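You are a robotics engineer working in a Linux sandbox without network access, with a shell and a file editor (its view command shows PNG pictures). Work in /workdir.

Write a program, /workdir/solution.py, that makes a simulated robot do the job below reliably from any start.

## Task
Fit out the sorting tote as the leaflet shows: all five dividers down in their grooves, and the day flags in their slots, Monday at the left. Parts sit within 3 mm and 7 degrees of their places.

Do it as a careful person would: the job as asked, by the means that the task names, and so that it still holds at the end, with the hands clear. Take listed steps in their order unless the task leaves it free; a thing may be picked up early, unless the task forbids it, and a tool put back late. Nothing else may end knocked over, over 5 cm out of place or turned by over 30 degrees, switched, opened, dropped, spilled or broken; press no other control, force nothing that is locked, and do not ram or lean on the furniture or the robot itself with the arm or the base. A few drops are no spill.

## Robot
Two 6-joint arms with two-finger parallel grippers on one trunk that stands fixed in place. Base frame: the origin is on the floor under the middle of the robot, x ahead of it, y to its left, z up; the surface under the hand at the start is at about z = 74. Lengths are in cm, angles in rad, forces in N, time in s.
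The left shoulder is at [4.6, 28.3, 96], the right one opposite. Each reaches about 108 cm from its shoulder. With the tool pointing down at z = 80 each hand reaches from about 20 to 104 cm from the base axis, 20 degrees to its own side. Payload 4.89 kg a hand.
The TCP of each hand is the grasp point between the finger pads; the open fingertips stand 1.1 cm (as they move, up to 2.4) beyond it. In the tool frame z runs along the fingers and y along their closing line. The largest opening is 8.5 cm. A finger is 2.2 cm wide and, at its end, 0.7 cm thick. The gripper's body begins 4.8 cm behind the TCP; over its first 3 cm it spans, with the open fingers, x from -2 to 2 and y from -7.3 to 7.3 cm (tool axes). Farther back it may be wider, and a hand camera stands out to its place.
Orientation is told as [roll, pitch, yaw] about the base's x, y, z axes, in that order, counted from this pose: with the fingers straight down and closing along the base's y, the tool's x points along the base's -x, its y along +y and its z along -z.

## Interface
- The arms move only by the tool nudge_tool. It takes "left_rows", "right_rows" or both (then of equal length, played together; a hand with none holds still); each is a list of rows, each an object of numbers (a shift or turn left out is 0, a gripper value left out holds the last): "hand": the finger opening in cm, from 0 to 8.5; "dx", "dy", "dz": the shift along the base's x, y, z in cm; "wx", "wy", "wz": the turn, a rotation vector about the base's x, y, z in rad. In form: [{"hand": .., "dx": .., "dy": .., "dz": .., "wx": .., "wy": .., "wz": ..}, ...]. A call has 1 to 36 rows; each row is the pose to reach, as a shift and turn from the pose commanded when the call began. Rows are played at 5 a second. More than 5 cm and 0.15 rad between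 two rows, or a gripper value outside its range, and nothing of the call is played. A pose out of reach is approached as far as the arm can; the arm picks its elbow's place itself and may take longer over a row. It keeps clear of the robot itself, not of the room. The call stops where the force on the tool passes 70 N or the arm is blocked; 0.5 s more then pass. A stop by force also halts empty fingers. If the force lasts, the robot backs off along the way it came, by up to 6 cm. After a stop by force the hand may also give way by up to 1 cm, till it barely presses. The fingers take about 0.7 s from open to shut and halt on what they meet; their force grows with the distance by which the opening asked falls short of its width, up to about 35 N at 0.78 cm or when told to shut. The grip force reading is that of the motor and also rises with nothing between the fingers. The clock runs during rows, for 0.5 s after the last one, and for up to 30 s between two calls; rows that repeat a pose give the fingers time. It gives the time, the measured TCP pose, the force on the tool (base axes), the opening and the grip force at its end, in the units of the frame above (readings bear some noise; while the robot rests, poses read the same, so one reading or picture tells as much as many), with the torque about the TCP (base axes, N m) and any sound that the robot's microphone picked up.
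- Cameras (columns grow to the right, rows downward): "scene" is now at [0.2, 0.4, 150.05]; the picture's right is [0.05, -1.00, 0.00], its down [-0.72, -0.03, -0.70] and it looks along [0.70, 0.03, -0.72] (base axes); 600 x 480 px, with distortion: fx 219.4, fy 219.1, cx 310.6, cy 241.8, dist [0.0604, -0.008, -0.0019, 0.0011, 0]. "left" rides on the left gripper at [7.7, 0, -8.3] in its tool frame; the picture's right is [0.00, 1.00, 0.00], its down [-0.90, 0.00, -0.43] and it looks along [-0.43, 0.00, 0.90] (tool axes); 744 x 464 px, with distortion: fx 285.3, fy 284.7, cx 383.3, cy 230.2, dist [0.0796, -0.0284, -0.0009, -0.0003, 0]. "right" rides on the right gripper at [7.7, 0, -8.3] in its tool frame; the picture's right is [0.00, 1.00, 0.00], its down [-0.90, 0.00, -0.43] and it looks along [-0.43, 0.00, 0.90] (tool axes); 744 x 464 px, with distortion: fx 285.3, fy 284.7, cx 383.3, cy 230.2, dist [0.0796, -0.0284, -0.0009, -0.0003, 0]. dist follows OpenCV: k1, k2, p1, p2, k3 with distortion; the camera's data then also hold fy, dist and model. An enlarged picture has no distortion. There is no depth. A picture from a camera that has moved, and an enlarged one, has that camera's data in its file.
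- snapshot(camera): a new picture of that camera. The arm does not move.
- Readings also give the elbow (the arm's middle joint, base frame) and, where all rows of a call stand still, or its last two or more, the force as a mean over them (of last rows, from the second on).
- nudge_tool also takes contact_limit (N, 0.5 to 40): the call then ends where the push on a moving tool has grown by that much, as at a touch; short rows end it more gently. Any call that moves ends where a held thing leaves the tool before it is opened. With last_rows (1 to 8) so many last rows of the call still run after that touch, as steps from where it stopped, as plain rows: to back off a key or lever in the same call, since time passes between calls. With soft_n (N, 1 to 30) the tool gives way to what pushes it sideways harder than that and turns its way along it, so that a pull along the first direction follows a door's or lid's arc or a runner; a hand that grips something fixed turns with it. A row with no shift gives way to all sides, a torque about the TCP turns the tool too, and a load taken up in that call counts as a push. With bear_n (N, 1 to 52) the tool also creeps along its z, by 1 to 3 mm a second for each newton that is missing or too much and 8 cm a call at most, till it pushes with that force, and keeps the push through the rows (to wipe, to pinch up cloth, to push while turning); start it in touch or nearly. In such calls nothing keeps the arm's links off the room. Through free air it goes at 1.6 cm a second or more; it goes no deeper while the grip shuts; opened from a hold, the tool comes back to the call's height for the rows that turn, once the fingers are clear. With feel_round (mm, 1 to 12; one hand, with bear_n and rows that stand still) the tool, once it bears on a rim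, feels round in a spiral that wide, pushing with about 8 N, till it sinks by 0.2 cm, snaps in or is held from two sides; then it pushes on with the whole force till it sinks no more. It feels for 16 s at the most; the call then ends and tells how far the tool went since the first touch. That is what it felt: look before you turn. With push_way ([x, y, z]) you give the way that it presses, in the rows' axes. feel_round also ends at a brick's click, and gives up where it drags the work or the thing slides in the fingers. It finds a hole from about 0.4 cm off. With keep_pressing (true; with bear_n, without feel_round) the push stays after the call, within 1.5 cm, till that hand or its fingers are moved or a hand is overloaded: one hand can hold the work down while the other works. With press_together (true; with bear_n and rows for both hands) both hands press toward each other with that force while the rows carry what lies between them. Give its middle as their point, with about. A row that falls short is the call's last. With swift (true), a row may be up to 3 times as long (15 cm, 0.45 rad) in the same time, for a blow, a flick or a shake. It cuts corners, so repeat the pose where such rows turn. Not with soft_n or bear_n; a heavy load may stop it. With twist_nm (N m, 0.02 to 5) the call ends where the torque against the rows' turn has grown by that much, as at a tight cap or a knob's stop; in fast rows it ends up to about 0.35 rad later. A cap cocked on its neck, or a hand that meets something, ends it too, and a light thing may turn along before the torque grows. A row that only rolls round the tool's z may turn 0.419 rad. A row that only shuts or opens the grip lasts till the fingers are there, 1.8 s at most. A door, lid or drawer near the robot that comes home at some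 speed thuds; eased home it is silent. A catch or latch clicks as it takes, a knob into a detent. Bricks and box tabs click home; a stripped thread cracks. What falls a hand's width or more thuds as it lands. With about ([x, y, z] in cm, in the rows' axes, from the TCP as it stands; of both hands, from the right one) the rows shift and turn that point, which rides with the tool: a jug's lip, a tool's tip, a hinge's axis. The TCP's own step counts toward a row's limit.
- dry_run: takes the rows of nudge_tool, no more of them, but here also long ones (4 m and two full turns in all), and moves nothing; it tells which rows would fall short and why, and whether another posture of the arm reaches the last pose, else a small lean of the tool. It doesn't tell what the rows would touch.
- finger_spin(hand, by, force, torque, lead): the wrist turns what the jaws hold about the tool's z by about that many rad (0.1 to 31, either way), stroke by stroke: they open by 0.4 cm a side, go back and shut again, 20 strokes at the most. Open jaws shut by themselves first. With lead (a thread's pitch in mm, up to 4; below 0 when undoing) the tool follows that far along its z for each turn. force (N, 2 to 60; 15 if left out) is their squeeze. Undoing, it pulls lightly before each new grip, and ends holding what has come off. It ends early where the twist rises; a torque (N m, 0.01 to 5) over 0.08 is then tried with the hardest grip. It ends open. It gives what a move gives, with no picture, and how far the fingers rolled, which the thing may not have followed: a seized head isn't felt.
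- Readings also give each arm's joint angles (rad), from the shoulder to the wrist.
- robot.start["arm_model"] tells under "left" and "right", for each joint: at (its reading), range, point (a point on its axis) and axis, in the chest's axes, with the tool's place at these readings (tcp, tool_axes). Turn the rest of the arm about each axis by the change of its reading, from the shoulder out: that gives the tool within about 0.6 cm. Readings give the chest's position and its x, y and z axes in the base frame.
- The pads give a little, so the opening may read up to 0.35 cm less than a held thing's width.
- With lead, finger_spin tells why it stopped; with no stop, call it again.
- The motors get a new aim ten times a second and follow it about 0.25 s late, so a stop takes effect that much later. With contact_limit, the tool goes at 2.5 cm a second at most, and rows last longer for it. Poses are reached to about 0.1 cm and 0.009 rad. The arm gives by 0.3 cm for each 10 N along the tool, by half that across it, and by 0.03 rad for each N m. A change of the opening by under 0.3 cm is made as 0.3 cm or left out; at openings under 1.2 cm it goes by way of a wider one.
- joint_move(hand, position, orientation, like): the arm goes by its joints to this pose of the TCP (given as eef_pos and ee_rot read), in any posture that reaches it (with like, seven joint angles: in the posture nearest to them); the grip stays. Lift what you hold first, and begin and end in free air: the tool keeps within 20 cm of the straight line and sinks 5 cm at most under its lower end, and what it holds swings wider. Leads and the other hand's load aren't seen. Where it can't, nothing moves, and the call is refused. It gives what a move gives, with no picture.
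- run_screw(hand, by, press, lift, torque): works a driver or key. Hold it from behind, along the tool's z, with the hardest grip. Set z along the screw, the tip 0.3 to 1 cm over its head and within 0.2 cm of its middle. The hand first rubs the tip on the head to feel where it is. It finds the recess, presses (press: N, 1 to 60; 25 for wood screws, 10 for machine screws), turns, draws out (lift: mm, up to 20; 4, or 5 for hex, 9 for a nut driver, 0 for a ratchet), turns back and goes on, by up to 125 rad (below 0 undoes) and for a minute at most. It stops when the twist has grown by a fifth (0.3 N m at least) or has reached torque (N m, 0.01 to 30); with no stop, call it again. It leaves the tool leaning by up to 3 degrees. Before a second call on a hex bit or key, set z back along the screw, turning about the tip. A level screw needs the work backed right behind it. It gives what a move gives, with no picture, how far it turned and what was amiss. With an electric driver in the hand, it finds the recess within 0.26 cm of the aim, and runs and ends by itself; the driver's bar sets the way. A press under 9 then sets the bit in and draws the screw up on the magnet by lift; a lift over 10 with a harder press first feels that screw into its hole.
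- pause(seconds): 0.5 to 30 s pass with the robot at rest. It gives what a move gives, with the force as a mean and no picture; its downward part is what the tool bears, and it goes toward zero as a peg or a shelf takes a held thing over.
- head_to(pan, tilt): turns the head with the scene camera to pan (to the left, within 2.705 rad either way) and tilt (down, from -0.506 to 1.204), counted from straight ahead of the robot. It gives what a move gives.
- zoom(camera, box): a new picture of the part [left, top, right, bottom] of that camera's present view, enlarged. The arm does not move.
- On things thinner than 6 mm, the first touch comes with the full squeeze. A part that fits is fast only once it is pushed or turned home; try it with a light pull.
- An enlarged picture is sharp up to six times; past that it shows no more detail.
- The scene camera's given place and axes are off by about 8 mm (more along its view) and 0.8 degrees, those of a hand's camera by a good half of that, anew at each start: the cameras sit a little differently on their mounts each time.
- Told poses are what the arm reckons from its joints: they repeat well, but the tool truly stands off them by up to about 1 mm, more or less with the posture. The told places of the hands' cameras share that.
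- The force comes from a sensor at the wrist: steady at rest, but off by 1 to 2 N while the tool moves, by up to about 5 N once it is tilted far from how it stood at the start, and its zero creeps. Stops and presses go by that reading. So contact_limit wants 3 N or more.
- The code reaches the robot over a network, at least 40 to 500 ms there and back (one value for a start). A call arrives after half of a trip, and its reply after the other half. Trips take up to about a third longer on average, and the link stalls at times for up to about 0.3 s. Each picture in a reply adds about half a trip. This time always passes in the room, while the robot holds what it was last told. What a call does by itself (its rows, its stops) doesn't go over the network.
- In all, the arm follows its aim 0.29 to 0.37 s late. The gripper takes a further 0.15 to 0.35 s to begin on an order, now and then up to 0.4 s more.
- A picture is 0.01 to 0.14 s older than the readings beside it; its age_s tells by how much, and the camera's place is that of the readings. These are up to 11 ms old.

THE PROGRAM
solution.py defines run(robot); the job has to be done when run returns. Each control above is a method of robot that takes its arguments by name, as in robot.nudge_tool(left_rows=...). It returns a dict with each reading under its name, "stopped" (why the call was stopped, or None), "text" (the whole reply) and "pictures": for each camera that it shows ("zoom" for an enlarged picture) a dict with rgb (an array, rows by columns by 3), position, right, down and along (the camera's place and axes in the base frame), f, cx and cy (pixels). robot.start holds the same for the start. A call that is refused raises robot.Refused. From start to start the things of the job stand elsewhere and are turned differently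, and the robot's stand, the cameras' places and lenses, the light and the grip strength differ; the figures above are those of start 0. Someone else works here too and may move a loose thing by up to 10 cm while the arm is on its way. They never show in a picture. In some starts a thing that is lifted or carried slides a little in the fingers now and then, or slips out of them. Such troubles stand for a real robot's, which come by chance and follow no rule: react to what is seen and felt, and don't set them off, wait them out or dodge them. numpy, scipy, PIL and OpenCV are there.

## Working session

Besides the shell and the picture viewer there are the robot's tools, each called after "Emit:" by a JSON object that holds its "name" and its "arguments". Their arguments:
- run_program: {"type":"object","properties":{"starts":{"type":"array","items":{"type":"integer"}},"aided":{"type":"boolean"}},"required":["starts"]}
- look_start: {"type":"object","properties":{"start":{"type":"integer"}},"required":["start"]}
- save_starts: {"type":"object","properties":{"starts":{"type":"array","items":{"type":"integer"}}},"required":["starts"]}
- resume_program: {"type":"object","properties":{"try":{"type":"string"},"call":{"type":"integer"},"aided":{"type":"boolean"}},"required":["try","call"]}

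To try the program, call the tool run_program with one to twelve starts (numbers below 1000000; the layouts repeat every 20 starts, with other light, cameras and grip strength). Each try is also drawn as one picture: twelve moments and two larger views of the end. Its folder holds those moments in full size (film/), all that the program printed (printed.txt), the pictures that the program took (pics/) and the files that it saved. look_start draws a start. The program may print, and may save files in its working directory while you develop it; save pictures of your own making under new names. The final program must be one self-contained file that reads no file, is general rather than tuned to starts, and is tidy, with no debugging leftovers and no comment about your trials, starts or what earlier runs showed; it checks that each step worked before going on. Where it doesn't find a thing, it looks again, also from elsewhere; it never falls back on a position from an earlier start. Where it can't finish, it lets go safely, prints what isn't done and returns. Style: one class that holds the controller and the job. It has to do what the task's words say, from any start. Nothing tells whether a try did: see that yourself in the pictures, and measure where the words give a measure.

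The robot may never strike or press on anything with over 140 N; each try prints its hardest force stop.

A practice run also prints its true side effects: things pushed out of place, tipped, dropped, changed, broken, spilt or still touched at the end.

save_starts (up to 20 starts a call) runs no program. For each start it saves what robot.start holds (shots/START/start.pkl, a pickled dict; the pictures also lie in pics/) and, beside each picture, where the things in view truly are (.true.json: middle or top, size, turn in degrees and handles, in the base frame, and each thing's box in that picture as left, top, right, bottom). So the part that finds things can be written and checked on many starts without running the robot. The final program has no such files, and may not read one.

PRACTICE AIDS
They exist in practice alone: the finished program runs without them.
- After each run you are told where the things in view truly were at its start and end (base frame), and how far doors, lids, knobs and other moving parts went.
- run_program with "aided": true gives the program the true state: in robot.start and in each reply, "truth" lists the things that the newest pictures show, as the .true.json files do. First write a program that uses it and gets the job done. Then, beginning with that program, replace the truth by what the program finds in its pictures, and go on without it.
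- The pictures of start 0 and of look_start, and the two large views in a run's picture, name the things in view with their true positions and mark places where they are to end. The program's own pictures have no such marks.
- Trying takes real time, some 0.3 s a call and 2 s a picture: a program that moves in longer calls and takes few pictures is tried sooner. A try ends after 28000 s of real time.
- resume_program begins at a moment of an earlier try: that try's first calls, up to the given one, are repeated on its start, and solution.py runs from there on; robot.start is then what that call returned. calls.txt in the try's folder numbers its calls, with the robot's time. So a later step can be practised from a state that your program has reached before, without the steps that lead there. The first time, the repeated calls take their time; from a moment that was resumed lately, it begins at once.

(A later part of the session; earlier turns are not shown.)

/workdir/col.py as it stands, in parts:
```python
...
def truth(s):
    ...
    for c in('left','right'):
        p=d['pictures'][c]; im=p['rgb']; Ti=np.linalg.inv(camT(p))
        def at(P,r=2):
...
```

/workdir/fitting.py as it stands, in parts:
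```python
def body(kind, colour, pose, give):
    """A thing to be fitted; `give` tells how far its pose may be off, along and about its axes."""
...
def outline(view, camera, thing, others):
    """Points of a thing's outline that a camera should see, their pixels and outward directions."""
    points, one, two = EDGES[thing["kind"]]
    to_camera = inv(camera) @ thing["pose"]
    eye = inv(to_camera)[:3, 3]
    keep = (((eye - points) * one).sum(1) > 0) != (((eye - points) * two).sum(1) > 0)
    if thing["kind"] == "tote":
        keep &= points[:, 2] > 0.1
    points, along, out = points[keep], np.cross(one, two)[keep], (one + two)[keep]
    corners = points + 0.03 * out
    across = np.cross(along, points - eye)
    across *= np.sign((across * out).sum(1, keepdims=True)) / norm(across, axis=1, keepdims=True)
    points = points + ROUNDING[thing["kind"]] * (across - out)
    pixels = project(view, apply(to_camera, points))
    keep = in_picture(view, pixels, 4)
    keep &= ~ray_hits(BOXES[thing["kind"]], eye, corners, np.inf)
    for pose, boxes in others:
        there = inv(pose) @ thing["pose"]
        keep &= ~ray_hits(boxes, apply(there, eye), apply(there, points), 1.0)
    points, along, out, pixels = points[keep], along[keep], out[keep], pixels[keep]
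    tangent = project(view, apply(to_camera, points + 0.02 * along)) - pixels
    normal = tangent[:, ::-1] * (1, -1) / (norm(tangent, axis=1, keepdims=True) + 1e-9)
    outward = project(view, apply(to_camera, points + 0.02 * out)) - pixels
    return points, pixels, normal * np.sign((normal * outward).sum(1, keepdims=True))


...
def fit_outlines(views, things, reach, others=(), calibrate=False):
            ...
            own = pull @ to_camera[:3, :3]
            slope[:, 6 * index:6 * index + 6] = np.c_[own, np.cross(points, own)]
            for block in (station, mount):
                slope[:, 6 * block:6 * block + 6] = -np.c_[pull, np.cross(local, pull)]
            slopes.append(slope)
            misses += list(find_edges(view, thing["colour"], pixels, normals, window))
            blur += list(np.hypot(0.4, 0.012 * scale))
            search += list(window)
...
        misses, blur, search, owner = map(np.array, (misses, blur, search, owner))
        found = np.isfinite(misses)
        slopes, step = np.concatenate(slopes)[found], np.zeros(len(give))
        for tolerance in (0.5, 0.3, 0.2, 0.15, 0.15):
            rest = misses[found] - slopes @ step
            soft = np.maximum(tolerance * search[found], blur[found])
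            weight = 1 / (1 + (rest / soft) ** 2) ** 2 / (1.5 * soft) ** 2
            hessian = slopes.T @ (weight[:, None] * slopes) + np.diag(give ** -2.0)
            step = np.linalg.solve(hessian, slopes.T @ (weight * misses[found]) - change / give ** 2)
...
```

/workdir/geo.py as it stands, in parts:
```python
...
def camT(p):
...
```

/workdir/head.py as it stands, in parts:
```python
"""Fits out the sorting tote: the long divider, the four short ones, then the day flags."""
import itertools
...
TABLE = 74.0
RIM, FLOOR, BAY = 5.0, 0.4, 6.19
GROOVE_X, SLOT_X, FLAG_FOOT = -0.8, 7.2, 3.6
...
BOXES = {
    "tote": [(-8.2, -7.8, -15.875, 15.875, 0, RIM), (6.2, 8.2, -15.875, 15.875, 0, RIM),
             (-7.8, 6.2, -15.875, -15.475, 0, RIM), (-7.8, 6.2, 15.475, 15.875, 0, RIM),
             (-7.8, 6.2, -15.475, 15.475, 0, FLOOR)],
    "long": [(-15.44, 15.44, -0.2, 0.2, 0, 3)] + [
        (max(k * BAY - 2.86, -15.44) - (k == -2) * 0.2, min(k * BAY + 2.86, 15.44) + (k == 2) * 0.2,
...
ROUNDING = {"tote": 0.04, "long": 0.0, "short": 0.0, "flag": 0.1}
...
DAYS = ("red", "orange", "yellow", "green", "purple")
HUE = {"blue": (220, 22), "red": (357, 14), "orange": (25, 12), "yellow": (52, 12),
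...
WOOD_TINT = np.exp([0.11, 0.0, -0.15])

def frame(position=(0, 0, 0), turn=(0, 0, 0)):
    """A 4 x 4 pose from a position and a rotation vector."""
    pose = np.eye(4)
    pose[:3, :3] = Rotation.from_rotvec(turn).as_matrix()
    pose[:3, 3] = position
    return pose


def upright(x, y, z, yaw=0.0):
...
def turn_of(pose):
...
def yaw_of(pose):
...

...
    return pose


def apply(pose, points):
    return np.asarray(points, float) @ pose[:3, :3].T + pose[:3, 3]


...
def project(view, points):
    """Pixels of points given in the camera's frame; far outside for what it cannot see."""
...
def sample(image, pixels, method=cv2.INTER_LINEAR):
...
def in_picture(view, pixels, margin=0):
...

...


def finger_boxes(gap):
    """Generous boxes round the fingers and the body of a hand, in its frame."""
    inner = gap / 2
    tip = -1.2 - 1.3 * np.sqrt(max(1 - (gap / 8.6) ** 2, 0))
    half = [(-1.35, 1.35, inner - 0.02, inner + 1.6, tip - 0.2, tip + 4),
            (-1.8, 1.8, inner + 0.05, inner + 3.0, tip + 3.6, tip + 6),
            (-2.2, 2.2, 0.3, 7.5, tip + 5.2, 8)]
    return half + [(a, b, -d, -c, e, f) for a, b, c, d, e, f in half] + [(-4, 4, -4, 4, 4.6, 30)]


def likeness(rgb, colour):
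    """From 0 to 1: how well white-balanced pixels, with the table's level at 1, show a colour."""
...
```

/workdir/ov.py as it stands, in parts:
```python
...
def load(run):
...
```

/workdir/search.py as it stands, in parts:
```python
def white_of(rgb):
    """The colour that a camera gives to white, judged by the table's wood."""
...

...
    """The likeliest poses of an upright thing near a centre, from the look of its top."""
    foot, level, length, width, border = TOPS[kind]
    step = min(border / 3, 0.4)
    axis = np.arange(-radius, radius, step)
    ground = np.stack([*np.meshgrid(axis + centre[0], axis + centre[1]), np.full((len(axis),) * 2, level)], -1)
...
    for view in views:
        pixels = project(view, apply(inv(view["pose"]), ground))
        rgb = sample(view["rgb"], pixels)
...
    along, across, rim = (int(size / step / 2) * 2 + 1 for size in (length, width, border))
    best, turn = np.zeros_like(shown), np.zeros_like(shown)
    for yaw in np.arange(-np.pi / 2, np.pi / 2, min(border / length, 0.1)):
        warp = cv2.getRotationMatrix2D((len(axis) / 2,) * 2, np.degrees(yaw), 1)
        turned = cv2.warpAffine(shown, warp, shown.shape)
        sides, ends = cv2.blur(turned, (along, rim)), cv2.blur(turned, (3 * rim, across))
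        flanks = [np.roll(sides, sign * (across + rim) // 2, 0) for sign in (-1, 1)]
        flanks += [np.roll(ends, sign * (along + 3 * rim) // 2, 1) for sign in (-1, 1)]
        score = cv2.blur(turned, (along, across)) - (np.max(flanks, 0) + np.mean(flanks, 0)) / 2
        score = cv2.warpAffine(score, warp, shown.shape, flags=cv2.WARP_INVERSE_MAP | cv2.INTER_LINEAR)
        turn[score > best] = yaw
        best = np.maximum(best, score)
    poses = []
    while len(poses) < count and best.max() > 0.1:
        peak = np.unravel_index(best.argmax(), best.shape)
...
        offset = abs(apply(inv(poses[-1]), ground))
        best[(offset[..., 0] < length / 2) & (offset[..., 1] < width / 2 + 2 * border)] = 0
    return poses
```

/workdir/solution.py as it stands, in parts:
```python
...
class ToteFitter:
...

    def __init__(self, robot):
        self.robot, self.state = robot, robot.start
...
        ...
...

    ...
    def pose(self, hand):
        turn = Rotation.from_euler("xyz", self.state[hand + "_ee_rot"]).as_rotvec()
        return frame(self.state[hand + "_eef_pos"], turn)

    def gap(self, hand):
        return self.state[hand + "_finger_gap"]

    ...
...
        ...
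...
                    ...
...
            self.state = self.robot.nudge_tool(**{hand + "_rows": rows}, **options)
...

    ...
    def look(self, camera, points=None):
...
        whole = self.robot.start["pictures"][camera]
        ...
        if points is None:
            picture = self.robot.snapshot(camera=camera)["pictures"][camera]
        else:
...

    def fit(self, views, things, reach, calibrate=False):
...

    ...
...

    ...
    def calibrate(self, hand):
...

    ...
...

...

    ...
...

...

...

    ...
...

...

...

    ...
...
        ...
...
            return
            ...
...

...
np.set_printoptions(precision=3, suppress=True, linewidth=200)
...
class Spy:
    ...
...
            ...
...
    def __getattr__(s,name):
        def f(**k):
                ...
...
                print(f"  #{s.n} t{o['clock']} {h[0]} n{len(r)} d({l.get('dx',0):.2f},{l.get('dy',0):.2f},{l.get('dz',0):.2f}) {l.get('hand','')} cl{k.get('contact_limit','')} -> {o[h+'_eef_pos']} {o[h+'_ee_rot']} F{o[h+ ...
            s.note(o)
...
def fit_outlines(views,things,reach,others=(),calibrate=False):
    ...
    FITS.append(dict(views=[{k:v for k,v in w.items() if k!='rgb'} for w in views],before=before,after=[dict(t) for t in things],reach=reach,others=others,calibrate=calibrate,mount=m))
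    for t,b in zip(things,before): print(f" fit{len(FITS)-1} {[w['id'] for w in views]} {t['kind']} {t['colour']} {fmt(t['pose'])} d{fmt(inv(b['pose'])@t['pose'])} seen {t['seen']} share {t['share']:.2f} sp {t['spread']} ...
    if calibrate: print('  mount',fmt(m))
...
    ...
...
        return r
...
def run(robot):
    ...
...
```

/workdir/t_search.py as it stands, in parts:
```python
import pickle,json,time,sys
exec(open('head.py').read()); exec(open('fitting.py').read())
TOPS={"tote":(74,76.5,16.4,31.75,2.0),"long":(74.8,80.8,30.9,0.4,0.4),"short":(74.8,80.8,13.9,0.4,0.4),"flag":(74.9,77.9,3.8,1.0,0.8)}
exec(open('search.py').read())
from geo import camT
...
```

```bash
cd /workdir; python3 - <<'E'
s=open('head.py').read()
s=s.replace('''HEIGHT = {"long": 6.0, "short": 6.0, "flag": 4.2}
''','''# Where the TCP holds a part, and how high over its seat a part waits while it is measured.
HOLD = {"long": (0, 0, 5.8), "short": (-2.1, 0, 5.8), "flag": (0, 0, 4.6)}
HOVER = {"long": 6.0, "short": 6.8, "flag": 3.0}
# What a search looks for: heights of the foot and of a level cut, the cut's size, its clear border.
TOPS = {"tote": (TABLE, TABLE + 2.5, 16.4, 31.75, 2.0), "long": (TABLE + 0.8, TABLE + 6.8, 30.9, 0.4, 0.4),
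        "short": (TABLE + 0.8, TABLE + 6.8, 13.9, 0.4, 0.4), "flag": (TABLE + 0.9, TABLE + 3.9, 3.8, 1.0, 0.8)}
SIDE = {"left": 1, "right": -1}
''')
s=s.replace('''def apply(pose, points):''','''def between(start, goal, share):
    """The pose that lies a share of the way from one pose to another."""
    pose = frame(turn=share * turn_of(goal @ inv(start))) @ start
    pose[:3, 3] = start[:3, 3] + share * (goal[:3, 3] - start[:3, 3])
    return pose


def apply(pose, points):''')
s=s.replace('''def finger_boxes(gap):''','''def corners(kind, pose):
    return apply(pose, [corner for box in BOXES[kind]
                        for corner in itertools.product(box[:2], box[2:4], box[4:])])


def finger_boxes(gap):''')
open('head.py','w').write(s)
s=open('fitting.py').read()
s=s.replace('''            owner += [index] * len(points)
''','''            owner += [index if view["judge"] else -1] * len(points)
''')
open('fitting.py','w').write(s)
s=open('search.py').read()
s=s.replace('def match_top(view, kind, colour, centre, radius, count=6):','def match_top(views, kind, colour, centre, radius, count):')
old=s[s.index('    pixels = project(view'):s.index('    along, across')]
new='''    shown = np.zeros(ground.shape[:2], np.float32)
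    for view in views:
        pixels = project(view, apply(inv(view["pose"]), ground))
        rgb = sample(view["rgb"], pixels)
        bright = rgb[..., 1] if colour == "grey" else 1
        shown += likeness(rgb, colour) * bright * in_picture(view, pixels) / len(views)
'''
s=s.replace(old,new).replace("poses.append((upright(*ground[peak][:2], foot, turn[peak]),best.max()))","poses.append(upright(*ground[peak][:2], foot, turn[peak]))").replace("poses[-1][0]","poses[-1]")
open('search.py','w').write(s)
E
cat > ctl.py <<'E'


class ToteFitter:
    """Drives the two arms and their cameras, and fits the parts into the tote."""

    def __init__(self, robot):
        self.robot, self.state = robot, robot.start
        pictures = robot.start["pictures"]
        self.aim = {hand: self.pose(hand) for hand in SIDE}
        self.mount = {hand: inv(self.pose(hand)) @ self.told(pictures[hand]) for hand in SIDE}
        self.mount["scene"] = np.eye(4)
        self.give = {camera: (0.03, 0.001) for camera in SIDE} | {"scene": (1.0, 0.02)}
        self.white = {camera: white_of(picture["rgb"]) for camera, picture in pictures.items()}
        self.tote = None
        self.parts = [self.part("long divider", "long", "grey", GROOVE_X, 0, FLOOR, -np.pi / 2)]
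        self.parts += [self.part(f"short divider {k + 1}", "short", "grey", GROOVE_X, (k - 1.5) * BAY, FLOOR, 0)
                       for k in range(4)]
        self.parts += [self.part(f"{colour} flag", "flag", colour, SLOT_X, (2 - k) * BAY, FLAG_FOOT, np.pi / 2)
                       for k, colour in enumerate(DAYS)]

    @staticmethod
    def part(name, kind, colour, *place):
        return {"name": name, "kind": kind, "colour": colour, "place": upright(*place), "done": False}

    # Motion

    def pose(self, hand):
        turn = Rotation.from_euler("xyz", self.state[hand + "_ee_rot"]).as_rotvec()
        return frame(self.state[hand + "_eef_pos"], turn)

    def gap(self, hand):
        return self.state[hand + "_finger_gap"]

    def holds(self, hand):
        return 0.15 < self.gap(hand) < 1.2

    def move(self, hand, goal, opening=None, speed=12.0, limit=None):
        """Takes a hand straight to a pose, gently if a push is limited; False if it was stopped."""
        start = self.aim[hand]
        way = np.r_[goal[:3, 3] - start[:3, 3], turn_of(goal @ inv(start))]
        count = int(max(norm(way[:3]) / (0.2 * speed), norm(way[3:]) / min(0.095, 0.02 * speed))) + 1
        shares = np.arange(count + 1) / count
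        shares = np.r_[shares if limit else shares * shares * (3 - 2 * shares), 1]
        options = {"contact_limit": limit} if limit else {}
        fingers = {} if opening is None else {"hand": opening}
        for first in range(0, count + 1, 36):
            rows = [dict(zip(("dx", "dy", "dz", "wx", "wy", "wz"), map(float, share * way)), **fingers)
                    for share in shares[first + 1:first + 37] - shares[first]]
            self.state = self.robot.nudge_tool(**{hand + "_rows": rows}, **options)
            if self.state["stopped"]:
                self.aim[hand] = self.pose(hand)
                return False
        # Readings scatter round the commanded pose, so they correct its estimate only in part.
        off = norm(self.pose(hand)[:3, 3] - goal[:3, 3])
        self.aim[hand] = between(goal, self.pose(hand), 1.0 if off > 0.5 else 0.0 if limit else 0.3)
        return True

    def shift(self, hand, x, y, z, **options):
        return self.move(hand, upright(x, y, z) @ self.aim[hand], **options)

    def rise(self, hand, height, **options):
        return self.aim[hand][2, 3] > height - 0.5 or self.shift(
            hand, 0, 0, height - self.aim[hand][2, 3], **options)

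    def grip(self, hand, opening):
        self.state = self.robot.nudge_tool(**{hand + "_rows": [{"hand": opening}]})

    def park(self, hand):
        self.rise(hand, TABLE + 16)
        self.move(hand, upright(48, 46 * SIDE[hand], TABLE + 26))

    # Sight

    @staticmethod
    def told(picture):
        axes = np.c_[picture["right"], picture["down"], picture["along"]]
        return frame(picture["position"], Rotation.from_matrix(axes).as_rotvec())

    def look(self, camera, points=None):
        """A new view from a camera, enlarged round some points if they are given."""
        whole = self.robot.start["pictures"][camera]
        pose = (self.pose(camera) if camera in SIDE else self.told(whole)) @ self.mount[camera]
        if points is None:
            picture = self.robot.snapshot(camera=camera)["pictures"][camera]
        else:
            size = np.array(whole["rgb"].shape[1::-1])
            pixels = np.clip(project(whole, apply(inv(pose), points)), 0, size)
            low, high = pixels.min(0), pixels.max(0)
            half = size * np.clip(((high - low + 16) / size).max(), 1 / 6, 1) / 2
            middle = np.clip((low + high) / 2, half, size - half)
            box = [int(round(v)) for v in (*(middle - half), *(middle + half))]
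            picture = self.robot.zoom(camera=camera, box=box)["pictures"]["zoom"]
        if camera not in SIDE:
            pose = self.told(picture) @ self.mount[camera]
        return dict(picture, rgb=picture["rgb"] / self.white[camera], pose=pose, camera=camera,
                    station=(camera, self.state["clock"]), give=np.repeat(self.give[camera], 3),
                    hands=[(self.pose(hand), finger_boxes(self.gap(hand))) for hand in SIDE])

    def fit(self, views, things, reach, calibrate=False):
        """Fits things to views; the hands' views judge the fit, as an arm may hide the scene."""
        by_hand = any(view["camera"] in SIDE for view in views)
        for view in views:
            view["judge"] = view["camera"] in SIDE or not by_hand
        others = [(self.tote @ part["place"], BOXES[part["kind"]]) for part in self.parts if part["done"]]
        return fit_outlines(views, things, reach, others, calibrate)

    def tote_body(self, pose=None, give=1.0):
        return body("tote", "blue", self.tote if pose is None else pose, (give, give, 0.03, 0, 0, 0.06 * give))

    def find_tote(self, views, calibrate=False):
        """Looks for the tote all over the table; with calibrate, also corrects the views' camera."""
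        for pose in match_top(views, "tote", "blue", (62, 0), 45, 3):
            before, self.tote = self.tote, pose
            tote = self.tote_body(give=3.0)
            correction = self.fit(views, [tote], 3.0, calibrate)
            if tote["share"] > (0.8 if calibrate else 0.6) and tote["seen"] > 50:
                self.tote = tote["pose"]
                self.mount[views[0]["camera"]] = self.mount[views[0]["camera"]] @ correction
                return True
            self.tote = before
        return False

    def table_view(self):
        return self.look("scene", list(itertools.product((45, 90), (-42, 42), [TABLE])))

    def calibrate(self, hand):
        """Finds how a hand's camera truly sits, from five views of the tote."""
        for _ in range(3):
            views, side = [], SIDE[hand]
            for x, y, z, yaw, pitch in ((-3, 10, 19, 0, 0), (-3, 5, 17, -1.4, 0), (-8, 0, 16, 0, -0.35),
                                        (-3, -5, 17, 1.4, 0), (-3, -10, 19, 0, 0)):
                self.move(hand, self.tote @ upright(x, y * side, z, yaw * side) @ frame(turn=(0, pitch, 0)))
                views.append(self.look(hand))
            self.park(hand)
            if self.find_tote(views, calibrate=True):
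                return True
            self.find_tote([self.table_view()])
        return False

    def calibrate_scene(self):
        view = dict(self.look("scene", corners("tote", self.tote @ np.diag([1.3, 1.3, 2, 1]))), give=np.zeros(6))
        tote = self.tote_body(give=0.02)
        correction = self.fit([view], [tote], 4.0, calibrate=True)
        if tote["share"] > 0.7:
            self.mount["scene"], self.give["scene"] = self.mount["scene"] @ correction, (0.1, 0.001)

    def search(self, hand, part):
        """The pose of a part that stands ready, looked for from one vantage after another."""
        kind, views = part["kind"], []
        self.rise(hand, TABLE + 16)
        for x, y in ((2, 26), (2, 36), (-8, 30), (-8, 44), (2, 44), (0, 14), (-8, 4)):
            centre = self.tote[:2, 3] + (x, y * SIDE[hand])
            self.move(hand, upright(*centre, TABLE + 25), 8.5)
            views = views[-1:] + [self.look(hand)]
            if len(views) < 2:
                continue
            for pose in match_top(views, kind, part["colour"], centre, 32, 6):
                if (abs(apply(inv(self.tote), pose[:3, 3])[:2]) < (8.2, 16)).all():
                    continue
                if kind == "flag" and yaw_of(pose) < 0:
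                    pose = pose @ upright(0, 0, 0, np.pi)
                thing = body(kind, part["colour"], pose, (2, 1, 0.05, 0.003, 0.003, 0.3))
                self.fit(views, [thing], 1.0)
                if thing["share"] > 0.5 and thing["seen"] > 60:
                    return thing["pose"]
        return None

    def measure(self, hand, part, pose, give, reach=0.6):
        """Fits the tote and a part at it, seen by the hand and by the scene camera together."""
        kind = part["kind"]
        views = [self.look(hand), self.look("scene", np.r_[corners(kind, pose), corners("tote", self.tote)])]
        if self.holds(hand):
            near = apply(self.pose(hand), [(-min(TOPS[kind][2] / 2, 8), 0, -6), (-5, 0, 0), (0, 0, 0)])
            views.append(self.look(hand, near))
        tote, thing = self.tote_body(), body(kind, part["colour"], pose, give)
        self.fit(views, [tote, thing], reach)
        if tote["share"] < 0.6 or tote["seen"] < 25:
            return None
        self.tote = tote["pose"]
        return thing

    # The job

    def fetch(self, hand, part):
        """Takes a part from its stand and lifts it clear."""
        kind, pose = part["kind"], self.search(hand, part)
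        if pose is None:
            return False
        hold = frame(HOLD[kind])
        for height, back, reach in ((7.0, 3.0, 0.6), (0.0, 0.0, 0.4)):
            if height:
                self.move(hand, pose @ hold @ upright(back, 0, height), 2.6)
            else:
                self.move(hand, pose @ hold @ upright(0, 0, 3.5))
                if not self.move(hand, pose @ hold, speed=2.5, limit=6):
                    return False
            thing = body(kind, part["colour"], pose, (0.5, 0.5, 0.05, 0.003, 0.003, 0.05))
            self.fit([self.look(hand)], [thing], reach)
            if thing["share"] < 0.4:
                return False
            pose = thing["pose"]
        self.grip(hand, 0.0)
        if not self.holds(hand):
            self.grip(hand, 2.6)
            return False
        held = inv(self.pose(hand)) @ pose
        part["held"] = frame((held[0, 3], 0, held[2, 3]), (0, turn_of(held)[1], 0))
        self.shift(hand, 0, 0, 9, speed=6)
        return self.holds(hand)

    def carry(self, hand, part):
        """Brings a held part over its seat, by a lane that keeps it off the leaflet."""
        goal = self.tote @ part["place"] @ inv(part["held"])
        start, height = self.aim[hand], self.aim[hand][2, 3]
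        lane = min(start[0, 3], goal[0, 3], self.tote[0, 3] - (9 if part["kind"] == "long" else 2))
        for pose, x in ((start, lane), (goal, lane), (goal, goal[0, 3])):
            if abs(x - self.aim[hand][0, 3]) + abs(pose[1, 3] - self.aim[hand][1, 3]) > 2:
                if not self.move(hand, frame((x, pose[1, 3], height), turn_of(pose))):
                    return False
        return self.holds(hand)

    def put(self, hand, part, pose, speed, limit):
        """Moves a held part to a pose in the frame of its seat."""
        return self.move(hand, self.tote @ part["place"] @ pose @ inv(part["held"]), speed=speed, limit=limit)

    def height(self, hand, part):
        return (inv(self.tote @ part["place"]) @ self.pose(hand) @ part["held"])[2, 3]

    def enter(self, hand, part):
        """Gets a divider's two ends into their grooves: one first, which then leads the other."""
        half, rim = TOPS[part["kind"]][2] / 2, RIM - FLOOR
        steps = ((0.2, 0.5, 0.9, 2.0, 6), (0.2, -0.45, 0.9, 1.0, 5), (-0.05, -0.45, 0.9, 0.5, 10),
                 (-0.3, -0.45, 0.0, 0.3, 10), (-0.25, -1.6, 0.0, 1.0, 7))
        for along, up, slant, speed, limit in steps:
            pose = frame((along - half, 0, rim + up), (0, -slant / half / 2, 0)) @ upright(half, 0, 0)
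            if not self.put(hand, part, pose, speed, limit):
                return False
        return True

    def insert(self, hand, part):
        """Measures how the part sits in the hand and where the tote is, and pushes the part home."""
        kind = part["kind"]
        for _ in range(6):
            self.put(hand, part, upright(0, 0, HOVER[kind]), 2.5, 6)
            if not self.holds(hand):
                return False
            thing = self.measure(hand, part, self.pose(hand) @ part["held"], (0.5, 0.08, 0.5, 0.005, 0.1, 0.005))
            if thing is None:
                self.rise(hand, TABLE + 16)
                if self.find_tote([self.table_view()]):
                    self.carry(hand, part)
                continue
            part["held"] = inv(self.pose(hand)) @ thing["pose"]
            if kind == "flag" or self.enter(hand, part):
                self.put(hand, part, upright(-0.25 * (kind != "flag"), 0, -0.6), 1.2, 12)
                if self.holds(hand) and self.height(hand, part) < 0.2:
                    return True
            self.shift(hand, 0, 0, HOVER[kind] - self.height(hand, part), speed=2.5)
        return False

    def seated(self, hand, part):
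        """Looks whether a part that was let go sits in its place."""
        thing = self.measure(hand, part, self.tote @ part["place"], (0.1, 0.1, 0.3, 0.01, 0.02, 0.01))
        if thing is None:
            return False
        off = inv(self.tote @ part["place"]) @ thing["pose"]
        return thing["share"] > 0.3 and norm(off[:3, 3]) < 0.25 and norm(turn_of(off)) < 0.06

    def install(self, part):
        hand = "right" if part["kind"] == "flag" else "left"
        for _ in range(3):
            if self.fetch(hand, part):
                break
        else:
            return False
        if not (self.carry(hand, part) and self.insert(hand, part)):
            return False
        self.grip(hand, 2.2)
        self.shift(hand, 0, 0, 9)
        self.seated(hand, part)
        return True

    def work(self):
        for hand in SIDE:
            self.park(hand)
        if not (self.find_tote([self.table_view()]) and self.calibrate("right") and self.calibrate("left")):
            print("The tote was not found.")
            return
        self.calibrate_scene()
        for part in self.parts:
            if part["colour"] == DAYS[0]:
                self.park("left")
            part["done"] = self.install(part)
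            if not part["done"]:
                print("Not done:", part["name"])
        for hand in SIDE:
            self.park(hand)


def run(robot):
    ToteFitter(robot).work()
E
cat > dev.py <<'E'

import pickle, time
np.set_printoptions(precision=3, suppress=True, linewidth=200)
def fmt(T): return f"[{T[0,3]:.2f} {T[1,3]:.2f} {T[2,3]:.2f} | "+" ".join(f"{a:.3f}" for a in Rotation.from_matrix(T[:3,:3]).as_euler('xyz'))+"]"
class Spy:
    def __init__(s, robot): s.r=robot; s.start=robot.start; s.n=0; s.np=0; s.truth=[]; s.Refused=robot.Refused; s.note(robot.start,True)
    def note(s,o,quiet=False):
        for x in o.get('truth') or []:
            same=[t for t in s.truth if t['name']==x['name']]
            if any(norm(np.subtract(t['centre'],x['centre']))<.25 and abs(t['yaw']-x['yaw'])<1.5 and abs(t['tilt']-x['tilt'])<1.5 for t in same): continue
            if same and x['name']!='short divider': s.truth.remove(same[0])
            s.truth.append(x)
            if not quiet and same: print('    TRUE',x['name'],x['centre'],'yaw',x['yaw'],'tilt',x['tilt'],x['foot_top_z'],'' if x['name']=='short divider' else f"was {same[0]['centre']} {same[0]['yaw']}")
    def __getattr__(s,name):
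        def f(**k):
            o=getattr(s.r,name)(**k); s.n+=1
            if name in('snapshot','zoom'):
                for p in o['pictures'].values(): p['id']=s.np
                s.np+=1
            if name=='nudge_tool':
              for h in SIDE:
               if h+'_rows' in k:
                r=k[h+'_rows']; l=r[-1]
                extra=[x for x in o['text'].split('\n') if not x.startswith(('clock','left','right','chest','head','truth'))]
                print(f"  #{s.n} t{o['clock']} {h[0]} n{len(r)} d({l.get('dx',0):.2f},{l.get('dy',0):.2f},{l.get('dz',0):.2f}) {l.get('hand','')} cl{k.get('contact_limit','')} -> {o[h+'_eef_pos']} {o[h+'_ee_rot']} F{o[h+'_force']} T{o[h+'_ft_torque']} gap{o[h+'_finger_gap']} {'STOP '+o['stopped'] if o['stopped'] else ''} {' / '.join(extra)[:200]}")
            s.note(o)
            return o
        return f
FITS=[]
_fit=fit_outlines
def fit_outlines(views,things,reach,others=(),calibrate=False):
    before=[dict(t) for t in things]
    m=_fit(views,things,reach,others,calibrate)
    FITS.append(dict(views=[{k:v for k,v in w.items() if k!='rgb'} for w in views],before=before,after=[dict(t) for t in things],reach=reach,others=others,calibrate=calibrate,mount=m))
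    for t,b in zip(things,before): print(f" fit{len(FITS)-1} {[w['id'] for w in views]} {t['kind']} {t['colour']} {fmt(t['pose'])} d{fmt(inv(b['pose'])@t['pose'])} seen {t['seen']} share {t['share']:.2f} sp {t['spread']}")
    if calibrate: print('  mount',fmt(m))
    return m
def _traced(name):
    g=getattr(ToteFitter,name)
    def f(s,*a,**k):
        r=g(s,*a,**k); p=[x for x in a if isinstance(x,dict) and 'name' in x]
        print(f"> {name} {p[0]['name'] if p else ''} = {fmt(r) if isinstance(r,np.ndarray) and r.shape==(4,4) else 'obj' if isinstance(r,(dict,list)) else r}", 'held '+fmt(p[0]['held']) if p and 'held' in p[0] else '')
        return r
    setattr(ToteFitter,name,f)
for _n in [n for n in vars(ToteFitter) if callable(getattr(ToteFitter,n)) and n not in '__init__ part pose gap holds move shift rise grip park told look fit tote_body table_view put height work'.split()]: _traced(_n)
_look=ToteFitter.look
def look(s,c,points=None):
    v=_look(s,c,points); v['white']=s.white[c]; return v
ToteFitter.look=look
_put=ToteFitter.put
def put(s,hand,part,pose,*a,**k):
    r=_put(s,hand,part,pose,*a,**k); print('   rel',fmt(inv(s.tote@part['place'])@s.pose(hand)@part['held']),'want',fmt(pose)); return r
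ToteFitter.put=put
def run(robot):
    t0=time.time()
    try: ToteFitter(Spy(robot)).work()
    finally: pickle.dump(FITS,open('fits.pkl','wb')); print('real',round(time.time()-t0),'cpu',round(time.process_time()))
E
cat > build.sh <<'E'
#!/bin/bash
cd /workdir
if [ "$1" = dev ]; then cat head.py fitting.py search.py ctl.py dev.py $2 > solution.py; else cat head.py fitting.py search.py ctl.py > solution.py; fi
python3 -m py_compile solution.py && wc -l solution.py
E
chmod +x build.sh; ./build.sh dev
cat > t_white.py <<'E'
import pickle
exec(open('head.py').read()); exec(open('fitting.py').read()); exec(open('search.py').read())
from geo import camT
from col import truth
np.set_printoptions(precision=2,suppress=True,linewidth=200)
for s in range(20):
    d=pickle.load(open(f'shots/{s}/start.pkl','rb')); t=truth(s)['sorting tote']; T=upright(*t['centre'][:2],74,np.radians(t['yaw']+90)); out=[]
    for c,p in d['pictures'].items():
        P=apply(T,[[[x,y,0] for y in np.arange(-15,15,.5)] for x in(-10.5,-11.5,-12.5)]); px=project(p,apply(inv(camT(p)),P)); ok=in_picture(p,px)
        w=np.median(sample(p['rgb'],px)[ok],0)/WOOD_TINT if ok.any() else np.ones(3); g=white_of(p['rgb']); l=np.log(g/w)
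        out.append(f"{c[0]} {g.astype(int)} lv{l[1]:.2f} t{l[0]-l[1]:.2f},{l[2]-l[1]:.2f}")
    print(s,*out)
E
python3 t_white.py
```

```text
677 solution.py
0 s [86 84 75] lv-0.13 t-0.01,0.05 r [91 90 83] lv-0.18 t-0.01,0.00 l [107 103  89] lv-0.03 t-0.01,-0.03
1 s [88 88 87] lv-0.31 t-0.00,0.01 r [91 93 94] lv-0.24 t0.01,0.00 l [103 104 101] lv0.01 t0.01,-0.03
2 s [101 100  89] lv0.12 t0.02,-0.05 r [105 105  90] lv4.65 t0.01,-0.15 l [107 108  95] lv-0.01 t0.02,-0.01
3 s [83 84 79] lv-0.18 t0.01,0.03 r [111 108  96] lv-0.10 t0.01,-0.02 l [103  98  85] lv-0.01 t0.00,-0.02
4 s [92 92 80] lv-0.08 t-0.00,0.00 r [94 98 90] lv-0.01 t0.00,-0.03 l [92 94 83] lv-0.10 t0.02,0.01
5 s [85 84 74] lv0.05 t-0.00,-0.02 r [78 87 82] lv4.47 t-0.10,-0.05 l [100 102  91] lv4.62 t-0.02,-0.11
6 s [88 91 81] lv-0.07 t0.01,0.01 r [78 78 67] lv-0.07 t-0.01,0.04 l [94 91 79] lv-0.02 t0.00,-0.01
7 s [92 92 89] lv0.15 t-0.04,0.12 r [108 110 106] lv-0.09 t0.01,-0.02 l [109 107 103] lv0.04 t0.01,-0.03
8 s [94 86 76] lv-0.08 t-0.02,0.05 r [87 85 75] lv-0.07 t-0.01,-0.01 l [101  94  83] lv-0.03 t-0.01,-0.01
9 s [86 86 79] lv-0.09 t0.01,-0.01 r [95 96 91] lv-0.08 t-0.01,-0.00 l [88 90 85] lv0.06 t-0.00,-0.02
10 s [103 102  91] lv-0.10 t0.00,-0.02 r [110 110 103] lv-0.13 t0.01,-0.02 l [126 112  97] lv-0.03 t-0.00,-0.01
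11 s [88 88 82] lv0.02 t-0.01,0.01 r [88 90 80] lv-0.14 t-0.01,-0.02 l [89 91 81] lv0.00 t0.01,-0.03
12 s [94 96 88] lv-0.04 t0.00,-0.02 r [83 85 79] lv4.44 t-0.02,-0.07 l [87 92 85] lv4.52 t-0.05,-0.07
13 s [94 94 87] lv0.11 t-0.03,0.15 r [91 94 91] lv-0.13 t0.01,0.01 l [118 117 109] lv-0.11 t0.03,-0.05
14 s [89 90 81] lv0.42 t0.24,-0.38 r [94 93 84] lv-0.17 t0.01,-0.01 l [97 96 88] lv0.00 t-0.00,-0.03
15 s [88 86 77] lv-0.20 t-0.02,0.03 r [85 83 74] lv-0.17 t0.00,-0.01 l [98 98 88] lv-0.12 t0.02,-0.03
16 s [88 87 80] lv-0.14 t-0.00,0.03 r [102 102  91] lv-0.03 t0.00,-0.01 l [101 101  91] lv-0.02 t0.01,-0.04
17 s [99 99 91] lv-0.12 t0.01,-0.01 r [102 101  92] lv0.01 t0.03,-0.01 l [111 105  92] lv0.10 t0.01,-0.04
18 s [106 105  94] lv-0.14 t-0.01,0.01 r [109 107  92] lv-0.09 t-0.00,0.01 l [102 106  96] lv-0.12 t0.01,-0.02
19 s [83 80 72] lv-0.16 t-0.00,0.02 r [89 87 77] lv-0.10 t0.01,-0.00 l [107 107  97] lv-0.00 t0.00,0.00
```

Emit:
{"name": "run_program", "arguments": {"starts": [0,1], "aided": true}}

```text
start 0: the program ran to its end; ended at 531 s after 293 calls; force stops 0; side effects: none; picture: runs/006_start0/film.png
truly, at the start (base frame, cm): sorting tote middle [70.7, -1.7, 76.5], turned -91.0 degrees; long divider middle [73.9, 37.3, 77.8], turned -11.0 degrees; short divider middle [73.1, 33.4, 77.8], turned -11.0 degrees; short divider middle [72.4, 29.5, 77.8], turned -11.0 degrees; short divider middle [71.6, 25.5, 77.8], turned -11.0 degrees; short divider middle [70.8, 21.6, 77.8], turned -11.0 degrees; red day flag middle [70.3, -29.2, 77.0], turned -93.0 degrees; orange day flag middle [62.2, -31.9, 77.0], turned -93.0 degrees; yellow day flag middle [70.0, -35.4, 77.0], turned -93.0 degrees; green day flag middle [61.8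, -38.0, 77.0], turned -93.0 degrees; purple day flag middle [62.5, -25.7, 77.0], turned -93.0 degrees; divider stand middle [72.4, 29.5, 75.2], turned -101.0 degrees; return label middle [60.9, -54.5, 81.5], turned -90.0 degrees; flag stand middle [66.2, -32.1, 75.1], turned -93.0 degrees; label feeder middle [64.9, -54.5, 77.7], turned -90.0 degrees; charger box middle [48.3, -54.5, 75.0], turned -94.0 degrees
truly, at the end (base frame, cm): sorting tote middle [69.9, -1.5, 76.5], turned -91.0 degrees; long divider middle [69.1, -1.5, 77.4], turned -91.0 degrees; short divider middle [69.3, 7.8, 77.4], turned -1.0 degrees; short divider middle [69.2, 1.6, 77.4], turned -1.0 degrees; short divider middle [68.9, -10.8, 77.4], turned -1.0 degrees; short divider middle [69.0, -4.6, 77.4], turned -1.0 degrees; red day flag middle [77.4, 10.7, 79.7], turned -91.0 degrees; orange day flag middle [77.3, 4.6, 79.7], turned -91.0 degrees; yellow day flag middle [77.1, -1.7, 79.7], turned -91.0 degrees; green day flag middle [77.0, -7.9, 79.7], turned -91.0 degrees; purple day flag middle [76.9, -14.1, 79.7], turned -91.0 degrees; return label middle [60.9, -54.5, 81.5], turned -90.0 degrees; folded orange t-shirt middle [48.4, 57.7, 77.0], turned -89.0 degrees; charger box middle [48.3, -54.5, 75.0], turned -94.0 degrees; folded orange t-shirt middle [48.9, 58.2, 75.0], turned -91.0 degrees; earphone box middle [38.3, -54.5, 74.9], turned -87.0 degrees
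= True held [0.04 0.02 -4.66 | -0.002 0.003 -0.001]
  #288 t522.3 r n1 d(0.00,0.00,0.00) 2.2 cl -> [76.86, -14.07, 82.23] [0.0, 0.001, 1.548] F[0.0, -0.3, 1.0] T[0.02, 0.02, 0.02] gap2.21  
    TRUE folded orange t-shirt [48.4, 57.7, 77.0] yaw -89.0 tilt 0 [75.8, 78.3] was [48.9, 58.2, 75.0] -91.0
    TRUE folded orange t-shirt [48.9, 58.2, 75.0] yaw -91.0 tilt 0 [73.7, 76.2] was [48.4, 57.7, 77.0] -89.0
  #289 t524.1 r n5 d(0.00,0.00,9.00)  cl -> [76.86, -14.08, 91.16] [0.0, 0.001, 1.548] F[0.3, -0.2, 0.1] T[0.02, 0.04, -0.01] gap2.21  
    TRUE folded orange t-shirt [48.4, 57.7, 77.0] yaw -89.0 tilt 0 [75.8, 78.3] was [48.9, 58.2, 75.0] -91.0
    TRUE folded orange t-shirt [48.9, 58.2, 75.0] yaw -91.0 tilt 0 [73.7, 76.2] was [48.4, 57.7, 77.0] -89.0
    TRUE folded orange t-shirt [48.4, 57.7, 77.0] yaw -89.0 tilt 0 [75.8, 78.3] was [48.9, 58.2, 75.0] -91.0
    TRUE folded orange t-shirt [48.9, 58.2, 75.0] yaw -91.0 tilt 0 [73.7, 76.2] was [48.4, 57.7, 77.0] -89.0
    TRUE folded orange t-shirt [48.4, 57.7, 77.0] yaw -89.0 tilt 0 [75.8, 78.3] was [48.9, 58.2, 75.0] -91.0
    TRUE folded orange t-shirt [48.9, 58.2, 75.0] yaw -91.0 tilt 0 [73.7, 76.2] was [48.4, 57.7, 77.0] -89.0
 fit57 [106, 107] tote blue [69.93 -1.49 73.98 | -0.000 -0.000 -0.020] d[0.00 0.01 -0.00 | -0.000 0.000 -0.000] seen 92 share 0.92 sp [0.037 0.036 0.023 0.    0.    0.001]
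 fit57 [106, 107] flag purple [76.89 -14.03 77.54 | -0.010 -0.005 1.556] d[-0.01 -0.01 -0.04 | -0.010 -0.005 0.005] seen 121 share 0.83 sp [0.038 0.039 0.03  0.006 0.006 0.004]
> measure purple flag = obj held [0.04 0.02 -4.66 | -0.002 0.003 -0.001]
> seated purple flag = True held [0.04 0.02 -4.66 | -0.002 0.003 -0.001]
> install purple flag = True held [0.04 0.02 -4.66 | -0.002 0.003 -0.001]
  #292 t526.0 l n2 d(0.01,0.01,0.02)  cl -> [47.98, 45.97, 99.93] [-0.002, 0.002, -0.004] F[-0.3, 0.1, 0.4] T[0.02, -0.04, 0.0] gap2.21  
    TRUE folded orange t-shirt [48.4, 57.7, 77.0] yaw -89.0 tilt 0 [75.8, 78.3] was [48.9, 58.2, 75.0] -91.0
    TRUE folded orange t-shirt [48.9, 58.2, 75.0] yaw -91.0 tilt 0 [73.7, 76.2] was [48.4, 57.7, 77.0] -89.0
  #293 t530.9 r n20 d(-28.87,-31.93,8.79)  cl -> [48.07, -46.06, 99.98] [0.002, 0.007, 0.005] F[0.3, -0.1, 0.3] T[0.01, 0.06, -0.01] gap2.21  
    TRUE folded orange t-shirt [48.4, 57.7, 77.0] yaw -89.0 tilt 0 [75.8, 78.3] was [48.9, 58.2, 75.0] -91.0
    TRUE folded orange t-shirt [48.9, 58.2, 75.0] yaw -91.0 tilt 0 [73.7, 76.2] was [48.4, 57.7, 77.0] -89.0
real 505 cpu 14

start 1: the program ran to its end; ended at 710 s after 390 calls; force stops 0; side effects: sorter long is still touched; picture: runs/006_start1/film.png
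truly, at the start (base frame, cm): sorting tote middle [64.9, 5.1, 76.5], turned -95.0 degrees; long divider middle [77.6, 44.0, 77.8], turned 1.0 degrees; short divider middle [77.7, 40.0, 77.8], turned 1.0 degrees; short divider middle [77.7, 36.0, 77.8], turned 1.0 degrees; short divider middle [77.8, 32.0, 77.8], turned 1.0 degrees; short divider middle [77.8, 28.0, 77.8], turned 1.0 degrees; red day flag middle [61.8, -19.9, 77.0], turned -91.0 degrees; orange day flag middle [53.8, -22.8, 77.0], turned -91.0 degrees; yellow day flag middle [61.7, -26.1, 77.0], turned -91.0 degrees; green day flag middle [53.6, -29.0, 77.0], turned -91.0 degrees; purple day flag middle [53.9, -16.6, 77.0], turned -91.0 degrees; flag stand middle [57.8, -22.9, 75.1], turned -91.0 degrees; divider stand middle [77.7, 36.0, 75.2], turned -89.0 degrees; return label middle [55.9, -49.5, 81.5], turned -90.0 degrees; label feeder middle [59.9, -49.5, 77.7], turned -90.0 degrees; leaflet middle [85.0, 3.4, 88.2], turned -91.0 degrees
truly, at the end (base frame, cm): sorting tote middle [62.2, 5.4, 76.5], turned -91.0 degrees; long divider middle [57.6, 46.0, 102.5], turned 0.0 degrees; short divider middle [61.3, 2.3, 77.4], turned -2.0 degrees; short divider middle [61.2, -3.9, 77.4], turned -1.0 degrees; short divider middle [63.0, 9.9, 74.6], turned -80.0 degrees; short divider middle [62.1, 6.5, 77.0], turned -9.0 degrees; red day flag middle [69.7, 17.6, 79.7], turned -91.0 degrees; orange day flag middle [69.5, 11.4, 79.7], turned -91.0 degrees; yellow day flag middle [69.4, 5.2, 79.7], turned -91.0 degrees; green day flag middle [69.2, -1.0, 79.7], turned -92.0 degrees; purple day flag middle [69.0, -7.2, 79.7], turned -92.0 degrees; return label middle [55.9, -49.5, 81.5], turned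 -90.0 degrees; label feeder middle [59.9, -49.5, 77.7], turned -90.0 degrees; charger box middle [43.3, -49.5, 75.0], turned -94.0 degrees; folded orange t-shirt middle [43.4, 62.7, 77.0], turned -89.0 degrees; earphone box middle [33.3, -49.5, 74.9], turned -87.0 degrees
truly, parts that move: brown mailer left inner wall turns from 90 (shut) to 0 (open) degrees: 0 at the start, 0 to 0 on the way, 0 at the end
[-0.03 0.02 0.17 | -0.004 -0.005 -0.005] want [-0.00 0.00 -0.60 | 0.000 0.000 0.000]
> insert purple flag = True held [-0.03 -0.02 -4.42 | -0.001 -0.010 -0.000]
  #385 t701.0 r n1 d(0.00,0.00,0.00) 2.2 cl -> [69.02, -7.2, 82.19] [-0.003, 0.005, 1.539] F[0.1, 0.5, 0.8] T[-0.05, 0.02, 0.0] gap2.16  
    TRUE folded orange t-shirt [43.4, 62.7, 77.0] yaw -89.0 tilt 0 [75.8, 78.3] was [43.9, 63.2, 75.0] -91.0
    TRUE folded orange t-shirt [43.9, 63.2, 75.0] yaw -91.0 tilt 0 [73.7, 76.2] was [43.4, 62.7, 77.0] -89.0
  #386 t702.8 r n5 d(0.00,0.00,9.00)  cl -> [69.04, -7.17, 91.23] [-0.003, 0.005, 1.539] F[0.5, 0.5, 0.3] T[-0.04, 0.07, -0.01] gap2.16  
    TRUE folded orange t-shirt [43.4, 62.7, 77.0] yaw -89.0 tilt 0 [75.8, 78.3] was [43.9, 63.2, 75.0] -91.0
    TRUE folded orange t-shirt [43.9, 63.2, 75.0] yaw -91.0 tilt 0 [73.7, 76.2] was [43.4, 62.7, 77.0] -89.0
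    TRUE folded orange t-shirt [43.4, 62.7, 77.0] yaw -89.0 tilt 0 [75.8, 78.3] was [43.9, 63.2, 75.0] -91.0
    TRUE folded orange t-shirt [43.9, 63.2, 75.0] yaw -91.0 tilt 0 [73.7, 76.2] was [43.4, 62.7, 77.0] -89.0
    TRUE folded orange t-shirt [43.4, 62.7, 77.0] yaw -89.0 tilt 0 [75.8, 78.3] was [43.9, 63.2, 75.0] -91.0
    TRUE folded orange t-shirt [43.9, 63.2, 75.0] yaw -91.0 tilt 0 [73.7, 76.2] was [43.4, 62.7, 77.0] -89.0
 fit62 [129, 130] tote blue [62.19 5.35 74.03 | 0.000 0.000 -0.027] d[-0.01 0.00 0.01 | 0.000 0.000 0.000] seen 93 share 0.94 sp [0.036 0.035 0.023 0.    0.    0.001]
 fit62 [129, 130] flag purple [69.06 -7.19 77.59 | -0.009 -0.004 1.551] d[0.03 0.02 -0.02 | -0.009 -0.004 0.007] seen 114 share 0.78 sp [0.038 0.035 0.029 0.004 0.006 0.004]
> measure purple flag = obj held [-0.03 -0.02 -4.42 | -0.001 -0.010 -0.000]
> seated purple flag = True held [-0.03 -0.02 -4.42 | -0.001 -0.010 -0.000]
> install purple flag = True held [-0.03 -0.02 -4.42 | -0.001 -0.010 -0.000]
  #389 t705.1 l n2 d(0.01,-0.00,0.00)  cl -> [47.98, 46.0, 99.99] [-0.004, 0.005, -0.005] F[0.1, -0.4, -0.9] T[0.03, 0.09, 0.0] gap0.39  
    TRUE folded orange t-shirt [43.4, 62.7, 77.0] yaw -89.0 tilt 0 [75.8, 78.3] was [43.9, 63.2, 75.0] -91.0
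    TRUE folded orange t-shirt [43.9, 63.2, 75.0] yaw -91.0 tilt 0 [73.7, 76.2] was [43.4, 62.7, 77.0] -89.0
  #390 t710.0 r n20 d(-21.03,-38.81,8.79)  cl -> [47.95, -45.93, 99.99] [0.0, -0.003, 0.004] F[0.4, 0.6, 0.6] T[-0.05, 0.06, 0.0] gap2.16  
    TRUE folded orange t-shirt [43.4, 62.7, 77.0] yaw -89.0 tilt 0 [75.8, 78.3] was [43.9, 63.2, 75.0] -91.0
real 853 cpu 16
```

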